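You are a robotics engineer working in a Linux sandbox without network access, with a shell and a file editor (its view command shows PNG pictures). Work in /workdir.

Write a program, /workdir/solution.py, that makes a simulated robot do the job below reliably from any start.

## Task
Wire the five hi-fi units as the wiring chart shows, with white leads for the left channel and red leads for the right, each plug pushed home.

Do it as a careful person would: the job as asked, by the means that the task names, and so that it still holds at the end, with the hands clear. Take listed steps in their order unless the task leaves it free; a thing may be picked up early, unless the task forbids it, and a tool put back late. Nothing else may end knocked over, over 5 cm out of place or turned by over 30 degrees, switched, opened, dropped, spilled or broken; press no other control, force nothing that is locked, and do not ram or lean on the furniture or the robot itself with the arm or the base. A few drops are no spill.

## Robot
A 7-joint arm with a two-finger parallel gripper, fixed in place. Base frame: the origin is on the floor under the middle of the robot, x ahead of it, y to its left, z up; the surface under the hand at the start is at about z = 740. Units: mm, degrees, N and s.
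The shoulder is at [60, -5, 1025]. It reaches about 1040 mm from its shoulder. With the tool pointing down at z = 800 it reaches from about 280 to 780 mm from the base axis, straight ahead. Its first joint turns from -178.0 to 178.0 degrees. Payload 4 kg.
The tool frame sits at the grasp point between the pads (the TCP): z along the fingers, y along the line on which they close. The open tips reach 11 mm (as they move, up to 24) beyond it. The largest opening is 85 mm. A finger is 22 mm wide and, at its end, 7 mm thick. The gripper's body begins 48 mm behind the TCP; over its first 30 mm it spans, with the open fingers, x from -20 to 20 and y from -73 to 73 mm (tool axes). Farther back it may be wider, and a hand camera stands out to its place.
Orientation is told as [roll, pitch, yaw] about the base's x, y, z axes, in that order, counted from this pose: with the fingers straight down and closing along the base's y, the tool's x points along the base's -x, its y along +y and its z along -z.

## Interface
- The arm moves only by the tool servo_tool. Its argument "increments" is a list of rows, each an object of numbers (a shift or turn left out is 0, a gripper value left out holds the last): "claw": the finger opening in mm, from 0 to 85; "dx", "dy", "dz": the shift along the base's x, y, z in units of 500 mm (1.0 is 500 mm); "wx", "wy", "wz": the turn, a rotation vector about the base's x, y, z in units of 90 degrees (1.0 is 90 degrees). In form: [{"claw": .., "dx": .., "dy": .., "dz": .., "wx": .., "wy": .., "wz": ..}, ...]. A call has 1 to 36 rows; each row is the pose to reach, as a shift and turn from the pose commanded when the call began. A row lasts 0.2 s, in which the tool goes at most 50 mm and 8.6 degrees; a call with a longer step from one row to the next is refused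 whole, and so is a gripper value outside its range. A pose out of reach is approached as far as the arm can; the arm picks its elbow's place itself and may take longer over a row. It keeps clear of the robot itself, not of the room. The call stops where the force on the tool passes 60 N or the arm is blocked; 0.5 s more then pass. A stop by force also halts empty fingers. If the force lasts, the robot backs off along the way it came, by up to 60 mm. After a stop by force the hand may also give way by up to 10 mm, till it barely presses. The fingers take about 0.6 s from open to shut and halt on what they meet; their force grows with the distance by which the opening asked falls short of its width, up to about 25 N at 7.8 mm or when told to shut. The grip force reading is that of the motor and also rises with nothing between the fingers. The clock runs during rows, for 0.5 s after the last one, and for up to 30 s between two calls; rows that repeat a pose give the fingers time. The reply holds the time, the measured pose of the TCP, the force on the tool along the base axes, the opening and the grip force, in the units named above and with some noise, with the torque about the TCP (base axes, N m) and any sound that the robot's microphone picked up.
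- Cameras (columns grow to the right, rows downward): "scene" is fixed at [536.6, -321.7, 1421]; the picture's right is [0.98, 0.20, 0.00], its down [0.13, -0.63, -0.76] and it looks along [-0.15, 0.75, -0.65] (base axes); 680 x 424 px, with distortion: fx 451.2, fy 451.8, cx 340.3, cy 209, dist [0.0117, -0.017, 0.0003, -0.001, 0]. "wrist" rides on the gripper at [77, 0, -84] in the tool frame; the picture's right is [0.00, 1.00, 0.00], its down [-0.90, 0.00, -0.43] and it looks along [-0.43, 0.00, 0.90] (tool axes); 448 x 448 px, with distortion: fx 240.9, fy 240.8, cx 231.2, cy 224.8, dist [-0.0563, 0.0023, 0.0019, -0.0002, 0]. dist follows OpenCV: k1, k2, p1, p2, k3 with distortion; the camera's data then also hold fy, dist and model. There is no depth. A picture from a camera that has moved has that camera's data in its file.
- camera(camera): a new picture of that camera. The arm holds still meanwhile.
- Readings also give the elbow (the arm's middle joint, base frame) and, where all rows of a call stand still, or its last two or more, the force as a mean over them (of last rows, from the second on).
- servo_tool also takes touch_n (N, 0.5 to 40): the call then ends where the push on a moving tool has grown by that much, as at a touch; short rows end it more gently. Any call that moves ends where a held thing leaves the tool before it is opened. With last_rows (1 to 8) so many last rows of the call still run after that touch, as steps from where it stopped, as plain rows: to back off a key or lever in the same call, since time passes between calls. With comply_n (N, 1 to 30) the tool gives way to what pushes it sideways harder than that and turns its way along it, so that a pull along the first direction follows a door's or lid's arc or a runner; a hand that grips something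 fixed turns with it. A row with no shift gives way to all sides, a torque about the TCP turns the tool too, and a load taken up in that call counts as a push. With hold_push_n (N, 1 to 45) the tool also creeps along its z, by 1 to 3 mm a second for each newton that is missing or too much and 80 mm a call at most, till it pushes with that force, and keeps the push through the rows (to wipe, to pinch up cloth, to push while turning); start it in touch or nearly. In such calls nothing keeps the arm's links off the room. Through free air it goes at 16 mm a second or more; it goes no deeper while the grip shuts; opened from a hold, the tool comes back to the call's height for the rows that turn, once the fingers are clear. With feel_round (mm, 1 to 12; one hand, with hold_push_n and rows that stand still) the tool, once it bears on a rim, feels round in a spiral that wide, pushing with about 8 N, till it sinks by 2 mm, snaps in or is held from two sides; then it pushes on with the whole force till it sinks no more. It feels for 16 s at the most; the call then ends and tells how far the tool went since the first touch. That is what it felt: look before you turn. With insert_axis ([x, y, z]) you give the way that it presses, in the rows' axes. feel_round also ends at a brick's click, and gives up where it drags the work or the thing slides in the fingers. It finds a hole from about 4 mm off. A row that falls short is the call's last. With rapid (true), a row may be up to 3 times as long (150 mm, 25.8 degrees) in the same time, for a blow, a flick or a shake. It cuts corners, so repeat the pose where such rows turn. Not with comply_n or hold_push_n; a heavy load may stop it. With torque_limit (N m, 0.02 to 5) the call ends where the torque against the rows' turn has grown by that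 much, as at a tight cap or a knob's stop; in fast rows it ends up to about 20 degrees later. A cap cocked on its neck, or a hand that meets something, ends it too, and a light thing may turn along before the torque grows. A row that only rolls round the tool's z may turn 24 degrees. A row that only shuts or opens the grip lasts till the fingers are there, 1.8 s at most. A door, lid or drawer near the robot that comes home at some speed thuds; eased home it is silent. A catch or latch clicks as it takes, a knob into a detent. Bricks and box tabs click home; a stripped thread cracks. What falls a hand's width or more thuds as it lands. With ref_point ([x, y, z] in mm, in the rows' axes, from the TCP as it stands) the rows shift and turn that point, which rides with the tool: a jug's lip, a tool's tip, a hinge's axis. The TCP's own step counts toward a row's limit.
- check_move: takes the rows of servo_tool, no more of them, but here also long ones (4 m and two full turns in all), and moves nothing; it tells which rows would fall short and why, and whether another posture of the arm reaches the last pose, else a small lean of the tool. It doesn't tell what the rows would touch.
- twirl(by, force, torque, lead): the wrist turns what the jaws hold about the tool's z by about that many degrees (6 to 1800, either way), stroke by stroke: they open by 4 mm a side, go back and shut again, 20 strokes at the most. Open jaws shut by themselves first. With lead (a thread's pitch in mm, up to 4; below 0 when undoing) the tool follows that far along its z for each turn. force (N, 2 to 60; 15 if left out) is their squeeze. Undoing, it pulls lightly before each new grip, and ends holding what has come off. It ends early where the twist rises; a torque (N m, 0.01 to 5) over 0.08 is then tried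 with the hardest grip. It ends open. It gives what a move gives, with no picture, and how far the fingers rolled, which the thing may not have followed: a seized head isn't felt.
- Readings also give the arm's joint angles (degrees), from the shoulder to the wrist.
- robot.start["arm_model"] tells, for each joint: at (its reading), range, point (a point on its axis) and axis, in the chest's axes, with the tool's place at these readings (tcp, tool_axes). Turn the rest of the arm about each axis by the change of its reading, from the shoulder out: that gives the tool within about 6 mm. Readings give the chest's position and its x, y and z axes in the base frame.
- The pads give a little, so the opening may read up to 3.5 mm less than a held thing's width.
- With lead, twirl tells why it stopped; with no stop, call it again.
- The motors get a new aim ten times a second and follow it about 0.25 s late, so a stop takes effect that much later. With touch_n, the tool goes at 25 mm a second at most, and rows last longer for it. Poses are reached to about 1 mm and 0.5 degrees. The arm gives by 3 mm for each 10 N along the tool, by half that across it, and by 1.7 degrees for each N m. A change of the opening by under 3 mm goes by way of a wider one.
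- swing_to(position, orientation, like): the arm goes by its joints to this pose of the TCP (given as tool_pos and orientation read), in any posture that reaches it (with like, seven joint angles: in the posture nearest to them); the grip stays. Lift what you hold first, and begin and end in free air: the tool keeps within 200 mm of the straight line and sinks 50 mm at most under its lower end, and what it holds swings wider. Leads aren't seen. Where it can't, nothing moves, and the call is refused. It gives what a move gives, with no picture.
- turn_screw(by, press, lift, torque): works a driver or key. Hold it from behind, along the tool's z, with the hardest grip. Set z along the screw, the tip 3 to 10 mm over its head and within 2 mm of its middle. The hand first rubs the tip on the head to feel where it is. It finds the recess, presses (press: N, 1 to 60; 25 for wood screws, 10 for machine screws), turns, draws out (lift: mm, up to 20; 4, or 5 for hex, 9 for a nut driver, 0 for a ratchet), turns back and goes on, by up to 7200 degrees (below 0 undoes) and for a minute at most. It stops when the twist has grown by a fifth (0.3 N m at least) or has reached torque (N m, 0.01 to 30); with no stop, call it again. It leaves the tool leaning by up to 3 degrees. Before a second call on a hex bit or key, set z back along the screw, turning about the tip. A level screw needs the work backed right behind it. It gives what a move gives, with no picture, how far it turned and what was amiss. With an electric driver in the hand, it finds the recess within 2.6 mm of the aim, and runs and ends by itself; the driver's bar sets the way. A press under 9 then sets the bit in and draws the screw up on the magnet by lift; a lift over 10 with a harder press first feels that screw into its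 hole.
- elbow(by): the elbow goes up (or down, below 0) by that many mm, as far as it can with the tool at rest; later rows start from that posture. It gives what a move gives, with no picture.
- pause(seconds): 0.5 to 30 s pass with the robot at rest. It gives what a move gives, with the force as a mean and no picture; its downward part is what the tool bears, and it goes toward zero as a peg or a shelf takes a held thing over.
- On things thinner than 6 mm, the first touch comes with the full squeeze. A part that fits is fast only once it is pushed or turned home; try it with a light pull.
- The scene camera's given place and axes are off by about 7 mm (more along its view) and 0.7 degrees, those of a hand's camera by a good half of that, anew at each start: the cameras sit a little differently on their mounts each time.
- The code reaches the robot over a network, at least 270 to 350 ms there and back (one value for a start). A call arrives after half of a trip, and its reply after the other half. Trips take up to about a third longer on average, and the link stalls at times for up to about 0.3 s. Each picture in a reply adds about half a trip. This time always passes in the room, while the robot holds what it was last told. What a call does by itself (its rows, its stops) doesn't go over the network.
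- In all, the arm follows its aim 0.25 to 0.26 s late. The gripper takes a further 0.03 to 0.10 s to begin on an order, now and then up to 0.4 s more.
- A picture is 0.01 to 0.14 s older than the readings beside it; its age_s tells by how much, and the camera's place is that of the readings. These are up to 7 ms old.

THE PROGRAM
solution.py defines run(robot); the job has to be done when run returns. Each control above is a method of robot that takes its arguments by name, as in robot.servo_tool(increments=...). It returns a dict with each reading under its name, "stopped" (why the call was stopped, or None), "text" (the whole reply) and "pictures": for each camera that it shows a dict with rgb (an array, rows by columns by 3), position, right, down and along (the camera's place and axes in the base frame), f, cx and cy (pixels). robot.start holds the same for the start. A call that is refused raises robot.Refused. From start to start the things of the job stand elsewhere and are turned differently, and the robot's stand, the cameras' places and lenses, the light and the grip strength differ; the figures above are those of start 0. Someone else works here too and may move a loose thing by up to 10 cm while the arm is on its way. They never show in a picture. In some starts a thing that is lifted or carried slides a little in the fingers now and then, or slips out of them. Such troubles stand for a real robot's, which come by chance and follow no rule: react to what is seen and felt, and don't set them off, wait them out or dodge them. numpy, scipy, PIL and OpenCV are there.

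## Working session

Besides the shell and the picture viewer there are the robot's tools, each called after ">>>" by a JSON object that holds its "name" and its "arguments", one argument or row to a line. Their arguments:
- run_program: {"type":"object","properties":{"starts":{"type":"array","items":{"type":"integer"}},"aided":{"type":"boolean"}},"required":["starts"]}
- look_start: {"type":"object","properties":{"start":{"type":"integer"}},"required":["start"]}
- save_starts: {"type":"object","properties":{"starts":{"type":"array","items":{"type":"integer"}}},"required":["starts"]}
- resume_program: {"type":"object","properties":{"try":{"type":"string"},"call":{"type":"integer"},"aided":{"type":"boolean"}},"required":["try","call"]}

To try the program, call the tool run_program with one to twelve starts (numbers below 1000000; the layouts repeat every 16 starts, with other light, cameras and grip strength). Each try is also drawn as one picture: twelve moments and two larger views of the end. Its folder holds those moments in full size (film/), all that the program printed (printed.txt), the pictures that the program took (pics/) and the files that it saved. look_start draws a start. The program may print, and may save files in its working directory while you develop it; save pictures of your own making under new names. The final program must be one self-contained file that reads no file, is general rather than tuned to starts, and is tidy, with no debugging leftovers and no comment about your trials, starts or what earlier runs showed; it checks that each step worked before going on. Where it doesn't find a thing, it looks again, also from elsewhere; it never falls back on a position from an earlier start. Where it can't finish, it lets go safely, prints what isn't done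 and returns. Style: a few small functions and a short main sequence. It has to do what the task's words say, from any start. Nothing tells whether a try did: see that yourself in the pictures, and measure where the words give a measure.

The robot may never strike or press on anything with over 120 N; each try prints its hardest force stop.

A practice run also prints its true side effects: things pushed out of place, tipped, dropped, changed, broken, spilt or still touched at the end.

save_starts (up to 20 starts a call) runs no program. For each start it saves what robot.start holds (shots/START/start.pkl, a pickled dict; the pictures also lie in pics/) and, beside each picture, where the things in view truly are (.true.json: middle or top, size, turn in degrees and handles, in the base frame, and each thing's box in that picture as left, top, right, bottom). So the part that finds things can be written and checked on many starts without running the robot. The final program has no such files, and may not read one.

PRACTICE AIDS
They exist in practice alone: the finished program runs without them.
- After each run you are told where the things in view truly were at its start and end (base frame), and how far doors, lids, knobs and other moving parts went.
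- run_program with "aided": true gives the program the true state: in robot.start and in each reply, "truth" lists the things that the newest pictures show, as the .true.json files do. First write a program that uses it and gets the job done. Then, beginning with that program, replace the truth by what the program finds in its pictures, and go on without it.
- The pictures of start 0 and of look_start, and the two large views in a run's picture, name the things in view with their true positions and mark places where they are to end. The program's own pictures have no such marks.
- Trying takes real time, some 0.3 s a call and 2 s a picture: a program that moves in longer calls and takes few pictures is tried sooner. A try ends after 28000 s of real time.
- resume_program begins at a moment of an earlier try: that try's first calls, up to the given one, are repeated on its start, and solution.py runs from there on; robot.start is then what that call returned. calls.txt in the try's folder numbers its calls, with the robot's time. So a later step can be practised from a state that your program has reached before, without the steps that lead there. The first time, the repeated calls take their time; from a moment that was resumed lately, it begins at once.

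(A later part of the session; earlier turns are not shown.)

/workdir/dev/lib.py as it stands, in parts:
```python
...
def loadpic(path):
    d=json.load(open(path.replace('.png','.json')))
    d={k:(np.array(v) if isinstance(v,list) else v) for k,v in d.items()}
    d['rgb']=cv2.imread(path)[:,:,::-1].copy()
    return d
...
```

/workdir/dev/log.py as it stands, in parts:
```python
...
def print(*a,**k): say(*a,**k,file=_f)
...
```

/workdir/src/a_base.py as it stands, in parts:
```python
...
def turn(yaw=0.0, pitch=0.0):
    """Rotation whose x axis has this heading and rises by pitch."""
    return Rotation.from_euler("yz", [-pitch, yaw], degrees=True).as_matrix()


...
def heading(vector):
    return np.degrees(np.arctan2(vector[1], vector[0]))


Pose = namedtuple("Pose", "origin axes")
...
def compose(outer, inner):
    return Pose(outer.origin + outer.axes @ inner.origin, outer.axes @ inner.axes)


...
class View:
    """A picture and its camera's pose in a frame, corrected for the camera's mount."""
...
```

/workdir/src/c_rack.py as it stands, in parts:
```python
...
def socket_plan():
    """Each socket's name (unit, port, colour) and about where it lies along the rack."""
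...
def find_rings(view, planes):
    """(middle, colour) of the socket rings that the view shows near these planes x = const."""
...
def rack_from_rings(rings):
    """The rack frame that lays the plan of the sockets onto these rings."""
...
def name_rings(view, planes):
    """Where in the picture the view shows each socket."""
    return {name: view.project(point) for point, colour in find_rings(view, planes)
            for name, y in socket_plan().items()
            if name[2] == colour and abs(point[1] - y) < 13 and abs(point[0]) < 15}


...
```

>>> {"name": "run_program", "arguments": {
  "starts": [9,14,22,8,10,3]
}}

```text
start 9: the program crashed; ended at 57 s after 38 calls; force stops 0; side effects: none; picture: runs/008_start9/film.png
truly, at the start (base frame, mm): white jack lead middle [284.0, -322.0, 743.0]; white jack plug middle [384.0, -395.0, 747.0], turned 44.0 degrees; white jack plug middle [355.0, -423.0, 747.0], turned 44.0 degrees; red jack lead middle [263.0, -404.0, 743.0]; red jack plug middle [354.0, -489.0, 747.0], turned 37.0 degrees; red jack plug middle [322.0, -514.0, 747.0], turned 37.0 degrees; white jack lead middle [550.0, -234.0, 743.0]; white jack plug middle [645.0, -318.0, 747.0], turned 30.0 degrees; white jack plug middle [610.0, -338.0, 747.0], turned 30.0 degrees; red jack lead middle [439.0, -264.0, 743.0]; red jack plug middle [499.0, -373.0, 747.0], turned 19.0 degrees; red jack plug middle [461.0, -386.0, 747.0], turned 19.0 degrees; white jack lead middle [170.0, -449.0, 743.0]; white jack plug middle [272.0, -520.0, 747.0], turned 46.0 degrees; white jack plug middle [244.0, -549.0, 747.0], turned 46.0 degrees; red jack lead middle [114.0, -497.0, 743.0]
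truly, at the end (base frame, mm): white jack lead middle [284.0, -322.0, 743.0]; white jack plug middle [384.0, -395.0, 747.0], turned 44.0 degrees; white jack plug middle [355.0, -423.0, 747.0], turned 44.0 degrees; red jack lead middle [263.0, -404.0, 743.0]; red jack plug middle [354.0, -489.0, 747.0], turned 37.0 degrees; red jack plug middle [322.0, -514.0, 747.0], turned 37.0 degrees; white jack lead middle [550.0, -234.0, 743.0]; white jack plug middle [645.0, -318.0, 747.0], turned 30.0 degrees; white jack plug middle [610.0, -338.0, 747.0], turned 30.0 degrees; red jack lead middle [439.0, -264.0, 743.0]; red jack plug middle [499.0, -373.0, 747.0], turned 19.0 degrees; red jack plug middle [461.0, -386.0, 747.0], turned 19.0 degrees; white jack lead middle [170.0, -449.0, 743.0]; white jack plug middle [272.0, -520.0, 747.0], turned 46.0 degrees; white jack plug middle [244.0, -549.0, 747.0], turned 46.0 degrees; red jack lead middle [114.0, -497.0, 743.0]
Traceback (most recent call last):
  File "solution.py", line 368, in run
    sockets=measure_sockets(arm)
  File "solution.py", line 341, in measure_sockets
    raise Trouble("some sockets are not in sight")
<run_path>.Trouble: some sockets are not in sight

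start 14: the program ran to its end; ended at 70 s after 47 calls; force stops 0; side effects: none; picture: runs/008_start14/film.png
truly, at the start (base frame, mm): white jack lead middle [345.0, -70.0, 743.0]; white jack plug middle [469.0, -58.0, 747.0], turned 87.0 degrees; white jack plug middle [466.0, -98.0, 747.0], turned 87.0 degrees; red jack lead middle [405.0, -149.0, 743.0]; red jack plug middle [530.0, -144.0, 747.0], turned 83.0 degrees; red jack plug middle [525.0, -184.0, 747.0], turned 83.0 degrees; white jack lead middle [426.0, 134.0, 743.0]; white jack plug middle [548.0, 159.0, 747.0], turned 93.0 degrees; white jack plug middle [549.0, 119.0, 747.0], turned 93.0 degrees; red jack lead middle [393.0, -8.0, 743.0]; red jack plug middle [514.0, 21.0, 747.0], turned 94.0 degrees; red jack plug middle [517.0, -20.0, 747.0], turned 94.0 degrees; white jack lead middle [350.0, -223.0, 743.0]; white jack plug middle [474.0, -223.0, 747.0], turned 81.0 degrees; white jack plug middle [468.0, -263.0, 747.0], turned 81.0 degrees; red jack lead middle [411.0, -322.0, 743.0]
truly, at the end (base frame, mm): white jack lead middle [345.0, -70.0, 743.0]; white jack plug middle [469.0, -58.0, 747.0], turned 87.0 degrees; white jack plug middle [466.0, -98.0, 747.0], turned 87.0 degrees; red jack lead middle [405.0, -149.0, 743.0]; red jack plug middle [530.0, -144.0, 747.0], turned 83.0 degrees; red jack plug middle [525.0, -184.0, 747.0], turned 83.0 degrees; white jack lead middle [426.0, 134.0, 743.0]; white jack plug middle [548.0, 159.0, 747.0], turned 93.0 degrees; white jack plug middle [549.0, 119.0, 747.0], turned 93.0 degrees; red jack lead middle [393.0, -8.0, 743.0]; red jack plug middle [514.0, 21.0, 747.0], turned 94.0 degrees; red jack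 plug middle [517.0, -20.0, 747.0], turned 94.0 degrees; white jack lead middle [350.0, -223.0, 743.0]; white jack plug middle [474.0, -223.0, 747.0], turned 81.0 degrees; white jack plug middle [468.0, -263.0, 747.0], turned 81.0 degrees; red jack lead middle [411.0, -322.0, 743.0]
RACK [ 589. -199.    0.] -0.01 mount [ 1.25 -2.08  1.71  0.08 -0.68  0.15] z 775.12

start 22: the program crashed; ended at 107 s after 62 calls; force stops 0; side effects: none; picture: runs/008_start22/film.png
truly, at the start (base frame, mm): white jack lead middle [392.0, -130.0, 743.0]; white jack plug middle [515.0, -117.0, 747.0], turned 87.0 degrees; white jack plug middle [513.0, -157.0, 747.0], turned 87.0 degrees; red jack lead middle [382.0, -210.0, 743.0]; red jack plug middle [505.0, -190.0, 747.0], turned 90.0 degrees; red jack plug middle [505.0, -230.0, 747.0], turned 90.0 degrees; white jack lead middle [332.0, -23.0, 745.0]; white jack plug middle [429.0, 62.0, 747.0], turned 127.0 degrees; white jack plug middle [444.0, 18.0, 747.0], turned 123.0 degrees; red jack lead middle [415.0, 11.0, 743.0]; red jack plug middle [539.0, 15.0, 747.0], turned 82.0 degrees; red jack plug middle [534.0, -24.0, 747.0], turned 83.0 degrees; white jack lead middle [342.0, -289.0, 743.0]; white jack plug middle [465.0, -277.0, 747.0], turned 86.0 degrees; white jack plug middle [463.0, -317.0, 747.0], turned 86.0 degrees; red jack lead middle [393.0, -372.0, 743.0]
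truly, at the end (base frame, mm): white jack lead middle [392.0, -130.0, 743.0]; white jack plug middle [515.0, -117.0, 747.0], turned 87.0 degrees; white jack plug middle [513.0, -157.0, 747.0], turned 87.0 degrees; red jack lead middle [382.0, -210.0, 743.0]; red jack plug middle [505.0, -190.0, 747.0], turned 90.0 degrees; red jack plug middle [505.0, -230.0, 747.0], turned 90.0 degrees; white jack lead middle [332.0, -23.0, 745.0]; white jack plug middle [429.0, 62.0, 747.0], turned 127.0 degrees; white jack plug middle [444.0, 18.0, 747.0], turned 123.0 degrees; red jack lead middle [415.0, 11.0, 743.0]; red jack plug middle [539.0, 15.0, 747.0], turned 82.0 degrees; red jack plug middle [534.0, -24.0, 747.0], turned 83.0 degrees; white jack lead middle [342.0, -289.0, 743.0]; white jack plug middle [465.0, -277.0, 747.0], turned 86.0 degrees; white jack plug middle [463.0, -317.0, 747.0], turned 86.0 degrees; red jack lead middle [393.0, -372.0, 743.0]
RACK [ 589.5 -251.     0. ] 0.01 mount [-0.41  2.33 -0.7  -0.03  0.28 -0.43] z 775.67
Traceback (most recent call last):
  File "solution.py", line 374, in run
    arm.travel(Pose(np.array([-60,y,880.]),turn(0,5))); V.append(arm.look().picture)
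    ~~~~~~~~~~^^^^^^^^^^^^^^^^^^^^^^^^^^^^^^^^^^^^^^^^
  File "solution.py", line 188, in travel
    raise Trouble("a pose is out of reach")
<run_path>.Trouble: a pose is out of reach

start 8: the program crashed; ended at 88 s after 50 calls; force stops 0; side effects: none; picture: runs/008_start8/film.png
truly, at the start (base frame, mm): white jack lead middle [409.0, -112.0, 743.0]; white jack plug middle [534.0, -109.0, 747.0], turned 82.0 degrees; white jack plug middle [528.0, -148.0, 747.0], turned 82.0 degrees; red jack lead middle [352.0, -226.0, 743.0]; red jack plug middle [473.0, -197.0, 747.0], turned 94.0 degrees; red jack plug middle [476.0, -237.0, 747.0], turned 94.0 degrees; white jack lead middle [314.0, 25.0, 743.0]; white jack plug middle [437.0, 44.0, 747.0], turned 89.0 degrees; white jack plug middle [437.0, 4.0, 747.0], turned 89.0 degrees; red jack lead middle [434.0, -17.0, 743.0]; red jack plug middle [550.0, 33.0, 747.0], turned 88.0 degrees; red jack plug middle [549.0, -7.0, 747.0], turned 88.0 degrees; white jack lead middle [380.0, -296.0, 743.0]; white jack plug middle [502.0, -271.0, 747.0], turned 92.0 degrees; white jack plug middle [504.0, -311.0, 747.0], turned 92.0 degrees; red jack lead middle [362.0, -372.0, 743.0]
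truly, at the end (base frame, mm): white jack lead middle [409.0, -112.0, 743.0]; white jack plug middle [534.0, -109.0, 747.0], turned 82.0 degrees; white jack plug middle [528.0, -148.0, 747.0], turned 82.0 degrees; red jack lead middle [352.0, -226.0, 743.0]; red jack plug middle [473.0, -197.0, 747.0], turned 94.0 degrees; red jack plug middle [476.0, -237.0, 747.0], turned 94.0 degrees; white jack lead middle [314.0, 25.0, 743.0]; white jack plug middle [437.0, 44.0, 747.0], turned 89.0 degrees; white jack plug middle [437.0, 4.0, 747.0], turned 89.0 degrees; red jack lead middle [434.0, -17.0, 743.0]; red jack plug middle [550.0, 33.0, 747.0], turned 88.0 degrees; red jack plug middle [549.0, -7.0, 747.0], turned 88.0 degrees; white jack lead middle [380.0, -296.0, 743.0]; white jack plug middle [502.0, -271.0, 747.0], turned 92.0 degrees; white jack plug middle [504.0, -311.0, 747.0], turned 92.0 degrees; red jack lead middle [362.0, -372.0, 743.0]
RACK [ 590.5 -254.     0. ] 0.02 mount [ 3.44  0.54 -0.52  0.17 -0.15  0.27] z 775.9
Traceback (most recent call last):
  File "solution.py", line 374, in run
    arm.travel(Pose(np.array([-60,y,880.]),turn(0,5))); V.append(arm.look().picture)
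    ~~~~~~~~~~^^^^^^^^^^^^^^^^^^^^^^^^^^^^^^^^^^^^^^^^
  File "solution.py", line 188, in travel
    raise Trouble("a pose is out of reach")
<run_path>.Trouble: a pose is out of reach

start 10: the program ran to its end; ended at 85 s after 50 calls; force stops 0; side effects: none; picture: runs/008_start10/film.png
truly, at the start (base frame, mm): white jack lead middle [358.0, 322.0, 743.0]; white jack plug middle [435.0, 420.0, 747.0], turned 132.0 degrees; white jack plug middle [462.0, 391.0, 747.0], turned 132.0 degrees; red jack lead middle [378.0, 237.0, 743.0]; red jack plug middle [461.0, 331.0, 747.0], turned 129.0 degrees; red jack plug middle [486.0, 300.0, 747.0], turned 129.0 degrees; white jack lead middle [144.0, 399.0, 743.0]; white jack plug middle [249.0, 467.0, 747.0], turned 114.0 degrees; white jack plug middle [265.0, 430.0, 747.0], turned 114.0 degrees; red jack lead middle [291.0, 384.0, 743.0]; red jack plug middle [372.0, 478.0, 747.0], turned 130.0 degrees; red jack plug middle [398.0, 447.0, 747.0], turned 130.0 degrees; white jack lead middle [440.0, 155.0, 743.0]; white jack plug middle [511.0, 258.0, 747.0], turned 136.0 degrees; white jack plug middle [540.0, 230.0, 747.0], turned 136.0 degrees; red jack lead middle [497.0, 115.0, 743.0]
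truly, at the end (base frame, mm): white jack lead middle [358.0, 322.0, 743.0]; white jack plug middle [435.0, 420.0, 747.0], turned 132.0 degrees; white jack plug middle [462.0, 391.0, 747.0], turned 132.0 degrees; red jack lead middle [378.0, 237.0, 743.0]; red jack plug middle [461.0, 331.0, 747.0], turned 129.0 degrees; red jack plug middle [486.0, 300.0, 747.0], turned 129.0 degrees; white jack plug middle [265.0, 430.0, 747.0], turned 114.0 degrees; red jack lead middle [291.0, 384.0, 743.0]; red jack plug middle [372.0, 478.0, 747.0], turned 130.0 degrees; red jack plug middle [398.0, 447.0, 747.0], turned 130.0 degrees; white jack lead middle [440.0, 155.0, 743.0]; white jack plug middle [511.0, 258.0, 747.0], turned 136.0 degrees; white jack plug middle [540.0, 230.0, 747.0], turned 136.0 degrees; red jack lead middle [497.0, 115.0, 743.0]; red jack plug middle [569.0, 216.0, 747.0], turned 135.0 degrees; red jack plug middle [598.0, 187.0, 747.0], turned 135.0 degrees
RACK [560.3 343.9   0. ] 45.01 mount [ 3.29  4.27  5.96 -0.06 -0.2   0.25] z 775.8

start 3: the program crashed; ended at 58 s after 38 calls; force stops 0; side effects: none; picture: runs/008_start3/film.png
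truly, at the start (base frame, mm): white jack lead middle [304.0, 32.0, 743.0]; white jack plug middle [427.0, 48.0, 747.0], turned 89.0 degrees; white jack plug middle [426.0, 8.0, 747.0], turned 88.0 degrees; red jack lead middle [285.0, -55.0, 743.0]; red jack plug middle [407.0, -32.0, 747.0], turned 91.0 degrees; red jack plug middle [408.0, -73.0, 747.0], turned 91.0 degrees; white jack lead middle [338.0, 169.0, 743.0]; white jack plug middle [443.0, 236.0, 747.0], turned 114.0 degrees; white jack plug middle [459.0, 199.0, 747.0], turned 111.0 degrees; red jack lead middle [301.0, 51.0, 748.0]; red jack plug middle [409.0, 108.0, 747.0], turned -61.0 degrees; red jack plug middle [420.0, 63.0, 747.0], turned -88.0 degrees; white jack lead middle [330.0, -138.0, 743.0]; white jack plug middle [451.0, -108.0, 747.0], turned 95.0 degrees; white jack plug middle [454.0, -148.0, 747.0], turned 95.0 degrees; red jack lead middle [296.0, -238.0, 743.0]
truly, at the end (base frame, mm): white jack lead middle [304.0, 32.0, 743.0]; white jack plug middle [427.0, 48.0, 747.0], turned 89.0 degrees; white jack plug middle [426.0, 8.0, 747.0], turned 88.0 degrees; red jack lead middle [285.0, -55.0, 743.0]; red jack plug middle [407.0, -32.0, 747.0], turned 91.0 degrees; red jack plug middle [408.0, -73.0, 747.0], turned 91.0 degrees; white jack lead middle [338.0, 169.0, 743.0]; white jack plug middle [443.0, 236.0, 747.0], turned 114.0 degrees; white jack plug middle [459.0, 199.0, 747.0], turned 111.0 degrees; red jack lead middle [301.0, 51.0, 748.0]; red jack plug middle [409.0, 108.0, 747.0], turned -61.0 degrees; red jack plug middle [420.0, 63.0, 747.0], turned -88.0 degrees; white jack lead middle [330.0, -138.0, 743.0]; white jack plug middle [451.0, -108.0, 747.0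], turned 95.0 degrees; white jack plug middle [454.0, -148.0, 747.0], turned 95.0 degrees; red jack lead middle [296.0, -238.0, 743.0]
Traceback (most recent call last):
  File "solution.py", line 368, in run
    sockets=measure_sockets(arm)
  File "solution.py", line 341, in measure_sockets
    raise Trouble("some sockets are not in sight")
<run_path>.Trouble: some sockets are not in sight
```

```bash
cd /workdir; tail -5 runs/008_start22/log.txt | cut -c1-250; cat > dev/t_rings.py <<'E'
import sys,time,glob,re; sys.path.insert(0,'/workdir/dev')
import lib
exec(open('/workdir/src/a_base.py').read()+open('/workdir/src/c_rack.py').read())
for run in sys.argv[1:]:
    F=sorted(glob.glob(f'/workdir/runs/{run}/pics/*wrist.png'))[1:]
    l=open(f'/workdir/runs/{run}/log.txt').readline(); n=[float(x) for x in re.findall(r'-?\d+\.?\d*',l)]
    fr=Pose(np.array(n[:3]),turn(n[3]))
    rings=[r for f in F[:3] for r in find_rings(View(lib.loadpic(f),fr),range(-50,51,10))]
    print(sorted([(int(p[1]),int(p[0]),c[0]) for p,c in rings]))
    p=rack_from_rings(rings); print(p.origin,heading(p.axes[:,0])); fr=compose(fr,p)
    for f in F[:12]:
        v=View(lib.loadpic(f),fr); r=find_rings(v,(-6,0,6)); print(sorted([(int(p[1]),int(p[0]),c[0]) for p,c in r]),len(name_rings(v,(-6,0,6))))
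print(np.round(list(socket_plan().values())))
E
python3 dev/t_rings.py 008_start9 008_start3
```

```text
  #38 servo_tool t=87 [480.0, -358.8, 940.0] [0.3, -8.2, 0.0] F [-0.46, 0.01, 0.66] gap 85.4 q [-22, 36, 37, 81, -30, 65, -114] 
  #39 swing_to t=91 [479.2, -580.7, 940.2] [0.3, -8.1, -0.2] F [0.5, -0.7, 0.1] gap 85.4 q [-55, 64, 15, 17, -20, 94, -121] 
  check: would fall short: row 1 (row 1: joint 4 at its end (1 is at the shoulder); short by 30.0 mm and 1.0 degrees; no clear posture reaches the last pose from here; it does with the tool turned by [-11.0, -11.0, -1.0] degrees about the base axes)
  #40 swing_to t=107 [479.4, -581.2, 939.7] [0.2, -8.1, 0.1] F [0.7, -0.1, 0.2] gap 85.4 q [-52, 65, 32, 17, 142, -96, 61] 
  check: would fall short: row 1 (row 1: joint 4 at its end (1 is at the shoulder); short by 30.0 mm and 1.0 degrees; no clear posture reaches the last pose from here; it does with the tool turned by [-11.0, -11.0, -1.0] degrees about the base axes)
[(-271, 28, 'w'), (-211, 28, 'w'), (-149, 27, 'r'), (-119, 27, 'w'), (-119, 28, 'w'), (-58, 27, 'r'), (-58, 27, 'r'), (-28, 28, 'w'), (-28, 28, 'w'), (1, 28, 'r'), (31, 27, 'w'), (31, 28, 'w'), (61, 27, 'r'), (62, 28, 'r'), (92, 26, 'w'), (92, 28, 'w'), (152, 27, 'r'), (153, 26, 'r'), (183, 27, 'w'), (183, 28, 'w'), (244, 26, 'r'), (274, 27, 'w')]
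[ 27.91017668 -12.95099618   0.        ] 0.10063921265591895
[(-258, 0, 'w'), (-198, 0, 'w'), (-106, 0, 'w'), (-45, 0, 'r'), (-15, 0, 'w')] 5
[(-136, 0, 'r'), (-106, 0, 'w'), (-45, 0, 'r'), (-15, 0, 'w'), (14, 0, 'r'), (44, 0, 'w'), (75, 1, 'r'), (105, 0, 'w'), (165, 0, 'r'), (196, 0, 'w')] 10
[(44, 0, 'w'), (75, 0, 'r'), (105, -1, 'w'), (166, -1, 'r'), (196, 0, 'w'), (257, 0, 'r'), (287, 0, 'w')] 7
[(-13, -3, 'w'), (14, -2, 'r'), (43, -2, 'w'), (72, -1, 'r'), (103, -2, 'w'), (164, -2, 'r'), (194, -1, 'w'), (285, 0, 'w')] 8
[(-42, -3, 'r'), (-13, -1, 'w'), (16, -2, 'r'), (46, -2, 'w'), (76, -2, 'r'), (106, -1, 'w'), (168, -2, 'r'), (198, -1, 'w'), (259, -1, 'r')] 9
[(-15, -3, 'w'), (14, -3, 'r'), (44, -2, 'w')] 3
[(-261, 0, 'w'), (-230, 0, 'r'), (-200, 0, 'w'), (-139, 0, 'r'), (-109, 0, 'w'), (-48, 0, 'r'), (-18, 1, 'w'), (11, 0, 'r'), (42, 1, 'w')] 9
[(-256, -5, 'w'), (-196, -4, 'w'), (-105, -4, 'w'), (-43, -4, 'r'), (-13, -4, 'w'), (42, -4, 'w')] 6
[(-257, -1, 'w'), (-197, -1, 'w'), (-136, 0, 'r'), (-106, 0, 'w')] 4
[(-258, -1, 'w'), (-228, -1, 'r'), (-198, 0, 'w'), (-136, -1, 'r'), (-106, 0, 'w'), (-45, -1, 'r'), (-15, 0, 'w'), (14, 0, 'r'), (44, 0, 'w')] 9
[(-45, 0, 'r'), (-15, 0, 'w'), (14, 0, 'r'), (44, -1, 'w'), (74, 0, 'r'), (104, 0, 'w'), (165, 0, 'r'), (196, 0, 'w'), (256, 0, 'r')] 9
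[(105, -1, 'w'), (166, -1, 'r'), (196, 0, 'w'), (257, 0, 'r'), (287, 0, 'w')] 5
[(-244, 12, 'w'), (-214, 11, 'r'), (-184, 12, 'w'), (-123, 12, 'r'), (-123, 12, 'r'), (-93, 12, 'w'), (-92, 13, 'w'), (-32, 12, 'r'), (-31, 12, 'r'), (-1, 11, 'w'), (27, 12, 'r'), (28, 12, 'r'), (57, 12, 'w'), (59, 10, 'w'), (88, 11, 'r'), (88, 13, 'r'), (117, 12, 'w'), (118, 11, 'w'), (180, 10, 'r'), (209, 12, 'w'), (270, 11, 'r'), (301, 12, 'w')]
[12.23026938 13.01739371  0.        ] 0.0814236570530807
[(-257, 0, 'w'), (-227, 0, 'r'), (-197, 0, 'w'), (-136, 0, 'r'), (-105, 1, 'w'), (-45, 0, 'r')] 6
[(-135, 0, 'r'), (-106, 0, 'w'), (-44, 0, 'r'), (-14, 0, 'w'), (15, 0, 'r'), (44, 0, 'w'), (75, 1, 'r'), (104, 0, 'w')] 8
[(14, 0, 'r'), (46, -1, 'w'), (75, 0, 'r'), (105, 0, 'w'), (167, -1, 'r'), (196, 0, 'w'), (257, 0, 'r'), (288, 1, 'w')] 8
[(-10, -4, 'w'), (16, -3, 'r'), (46, -3, 'w'), (104, -3, 'w'), (194, -2, 'w'), (285, -1, 'w')] 6
[(-41, 0, 'r'), (-11, 0, 'w'), (18, 0, 'r'), (48, 0, 'w'), (78, 0, 'r'), (107, 0, 'w'), (168, 0, 'r'), (199, 0, 'w'), (259, 0, 'r')] 9
[(-104, -2, 'w'), (-44, -1, 'r'), (-14, -1, 'w'), (44, -2, 'w'), (104, -2, 'w')] 5
[(-259, -2, 'w'), (-229, -1, 'r'), (-199, -1, 'w'), (-139, 0, 'r'), (-108, -1, 'w'), (-47, 0, 'r'), (-17, 0, 'w'), (12, 0, 'r'), (42, 0, 'w')] 9
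[(-255, -1, 'w'), (-195, -1, 'w'), (-103, -1, 'w'), (-14, -2, 'w'), (41, -3, 'w')] 5
[(-257, 0, 'w'), (-228, -2, 'r'), (-197, 0, 'w'), (-135, 0, 'r'), (-106, 0, 'w')] 5
[(-257, 0, 'w'), (-226, -1, 'r'), (-197, 0, 'w'), (-136, 0, 'r'), (-106, 0, 'w'), (-45, 0, 'r'), (-15, 0, 'w'), (15, 0, 'r'), (44, 0, 'w')] 9
[(-44, 0, 'r'), (-13, -1, 'w'), (15, 0, 'r'), (45, 0, 'w'), (75, 0, 'r'), (105, 0, 'w'), (166, 0, 'r'), (196, 0, 'w'), (257, 0, 'r')] 9
[(106, -1, 'w'), (167, 0, 'r'), (197, 0, 'w'), (258, 0, 'r'), (288, 0, 'w')] 5
[ 288.  258.  196.  166.  105.   75.   45.   15.  -15.  -45. -106. -136.
 -198. -228. -258. -288.]
```

```bash
cd /workdir && ls && ls src dev runs && cat src/a_base.py src/b_arm.py
```

```text
dev
pics
runs
shots
solution.py
src
start0
dev:
cal1.py
head.py
ik.py
lib.py
log.py
mont.py
t_rings.py
t_rough.py

runs:
002_start5
003_start5
004_start5
005_start5
007_start0
007_start9
008_start10
008_start14
008_start22
008_start3
008_start8
008_start9

src:
a_base.py
b_arm.py
c_rack.py
"""Wires five hi-fi units with eight jack leads, as the wiring chart shows.

Work is done in the rack frame: x points into the units' fronts (x = 0), y runs
to the left along them and z is the height over the floor. Units: mm, degrees, N.
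"""
import itertools
from collections import namedtuple

import cv2
import numpy as np
from scipy import ndimage
from scipy.optimize import least_squares, minimize
from scipy.spatial.transform import Rotation

CHART = [(("streamer", "OUT"), ("selector", "IN 1")),
         (("tuner", "OUT"), ("selector", "IN 2")),
         (("selector", "OUT"), ("equaliser", "IN")),
         (("equaliser", "OUT"), ("booster", "IN"))]
Unit = namedtuple("Unit", "name hue ports")
UNITS = [Unit("tuner", 217, ["OUT"]), Unit("streamer", 142, ["OUT"]),
         Unit("selector", None, ["IN 1", "IN 2", "OUT"]),
         Unit("booster", 270, ["IN"]), Unit("equaliser", None, ["IN", "OUT"])]
COLOURS = ("white", "red")

TABLE = 740.0
UNIT_HEIGHT, UNIT_DEPTH, UNIT_STEP = 75.0, 90.0, 61.5
SOCKET_HEIGHT, SOCKET_PITCH, RING_RADIUS = 34.0, 30.0, 10.65

UP = np.array([0.0, 0.0, 1.0])
CAMERA_ON_HAND = np.array([-77.0, 0.0, 85.0])


class Trouble(Exception):
    """A step did not work."""


# ---------------------------------------------------------------- geometry

def turn(yaw=0.0, pitch=0.0):
    """Rotation whose x axis has this heading and rises by pitch."""
    return Rotation.from_euler("yz", [-pitch, yaw], degrees=True).as_matrix()


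def wrap(angle):
    return (angle + 180.0) % 360.0 - 180.0


def grid(origin, along_rows, along_columns, rows, columns):
    i, j = np.mgrid[:rows, :columns]
    return origin + i[..., None] * np.array(along_rows) + j[..., None] * np.array(along_columns)


def ramp(value, low, high):
    return np.clip((value - low) / (high - low), 0.0, 1.0)


def peaks(score, least, window):
    found = np.argwhere((score == ndimage.maximum_filter(score, window)) & (score > least))
    return sorted(map(tuple, found), key=lambda at: -score[at])


def heading(vector):
    return np.degrees(np.arctan2(vector[1], vector[0]))


Pose = namedtuple("Pose", "origin axes")
BASE = Pose(np.zeros(3), np.eye(3))


def shifted(pose, by):
    return Pose(pose.origin + by, pose.axes)


def compose(outer, inner):
    return Pose(outer.origin + outer.axes @ inner.origin, outer.axes @ inner.axes)


def inverse(pose):
    return Pose(-pose.origin @ pose.axes, pose.axes.T)


class View:
    """A picture and its camera's pose in a frame, corrected for the camera's mount."""

    def __init__(self, picture, frame=BASE, mount=np.zeros(6)):
        axes = np.column_stack([picture["right"], picture["down"], picture["along"]])
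        self.picture = picture
        self.eye = (picture["position"] + axes @ mount[:3] - frame.origin) @ frame.axes
        self.axes = frame.axes.T @ axes @ Rotation.from_rotvec(mount[3:], degrees=True).as_matrix()

    def project(self, points):
        p = self.picture
        x, y, z = np.moveaxis((points - self.eye) @ self.axes, -1, 0)
        x, y = x / np.maximum(z, 1.0), y / np.maximum(z, 1.0)
        k1, k2, p1, p2, k3 = p.get("dist", np.zeros(5))
        r = np.minimum(x * x + y * y, 2.5)
        gain = 1 + r * (k1 + r * (k2 + r * k3))
        column = x * gain + 2 * p1 * x * y + p2 * (r + 2 * x * x)
        row = y * gain + 2 * p2 * x * y + p1 * (r + 2 * y * y)
        return np.stack([column * p["f"] + p["cx"], row * p.get("fy", p["f"]) + p["cy"]], -1)

    def sample(self, points):
        """Colours at a two-dimensional array of points; black outside the picture."""
        pixels = np.clip(self.project(points), -9, 4000).astype(np.float32)
        rgb = cv2.remap(self.picture["rgb"].astype(np.float32), pixels, None, cv2.INTER_CUBIC)
        return np.maximum(rgb, 0)


# ---------------------------------------------------------------- the arm

class Arm:
    """Moves the hand to poses in a frame. The hand's x points away from its camera, its z up the tool."""

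    def __init__(self, robot):
        self.robot, self.reading = robot, robot.start
        self.frame, self.mount = BASE, np.zeros(6)

    @property
    def pose(self):
        axes = Rotation.from_euler("xyz", self.reading["orientation"], degrees=True).as_matrix()
        return compose(inverse(self.frame), Pose(np.array(self.reading["tool_pos"]), axes))

    @property
    def gap(self):
        return self.reading["finger_gap"]

    @property
    def force(self):
        return np.array(self.reading.get("mean force", self.reading["contact_force"])) @ self.frame.axes

    def look(self):
        return View(self.robot.camera(camera="wrist")["pictures"]["wrist"], self.frame, self.mount)

    def row(self, pose):
        shift = self.frame.axes @ (pose.origin - self.pose.origin) / 500
        spin = self.frame.axes @ Rotation.from_matrix(pose.axes @ self.pose.axes.T).as_rotvec(degrees=True) / 90
        return dict(zip(("dx", "dy", "dz", "wx", "wy", "wz"), map(float, [*shift, *spin])))

    def reaches(self, *poses):
        return "every row is in reach" in self.robot.check_move(increments=[self.row(p) for p in poses])["text"]

    def move(self, *poses, claw=None, step=40.0, rest=2, **options):
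        """Goes through the poses on straight lines; tells whether it got there without a stop."""
        path = []
        for a, b in zip((self.pose, *poses), poses):
            spin = Rotation.from_matrix(b.axes @ a.axes.T).as_rotvec(degrees=True)
            count = int(max(np.linalg.norm(b.origin - a.origin) / step, np.linalg.norm(spin) / 7)) + 1
            path += [Pose(a.origin + (b.origin - a.origin) * share,
                          Rotation.from_rotvec(spin * share, degrees=True).as_matrix() @ a.axes)
                     for share in np.arange(1, count + 1) / count]
        while True:
            part, path = path[:30], path[30:]
            rows = [self.row(pose) for pose in part or [self.pose]]
            rows += rows[-1:] * (max(rest, 2) if path else rest)
            if claw is not None:
                rows = [dict(row, claw=float(claw)) for row in rows]
            self.reading = self.robot.servo_tool(increments=rows, **options)
            if self.reading["stopped"] or not path:
                return not self.reading["stopped"]

    def settle(self, pose, within=0.5):
        for _ in range(3):
            if np.linalg.norm(self.pose.origin - pose.origin) > within:
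                self.move(pose)

    def swing(self, pose, side):
        """Goes to a pose in free air with the elbow out to one side, which sets how far the wrist may turn."""
        goal = compose(self.frame, pose)
        bearing = heading(goal.origin - [60, 0, 0])
        twist = wrap(heading(goal.axes[:, 0]) - bearing)
        like = [bearing + 28 * side, 40, 40 * side, 100, -50 * side, 45, np.clip(twist - 135 * side, -160, 160)]
        try:
            self.reading = self.robot.swing_to(
                position=goal.origin.tolist(), like=[float(angle) for angle in like],
                orientation=Rotation.from_matrix(goal.axes).as_euler("xyz", degrees=True).tolist())
        except self.robot.Refused as why:
            print('REFUSED', why)
            return False
        return not self.reading["stopped"]

    def travel(self, pose, then=(), claw=None):
        """Takes the empty hand to a pose in free air, in a posture from which it reaches the poses that follow."""
        if not self.reaches(pose, *then):
            goal = compose(self.frame, pose)
            side = 1 if wrap(heading(goal.axes[:, 0]) - heading(goal.origin - [60, 0, 0])) > 0 else -1
            self.move(self.aloft(self.pose))
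            if not any(self.swing(self.aloft(pose), s) and self.reaches(pose, *then) for s in (side, -side)):
                raise Trouble("a pose is out of reach")
        if not self.move(pose, claw=claw, rest=3):
            raise Trouble("the arm was stopped on its way")

    @staticmethod
    def aloft(pose):
        x, y, z = pose.origin
        return Pose(np.array([min(x, -110.0), y, max(z, TABLE + 200)]), turn(heading(pose.axes[:, 0]), 8))
```

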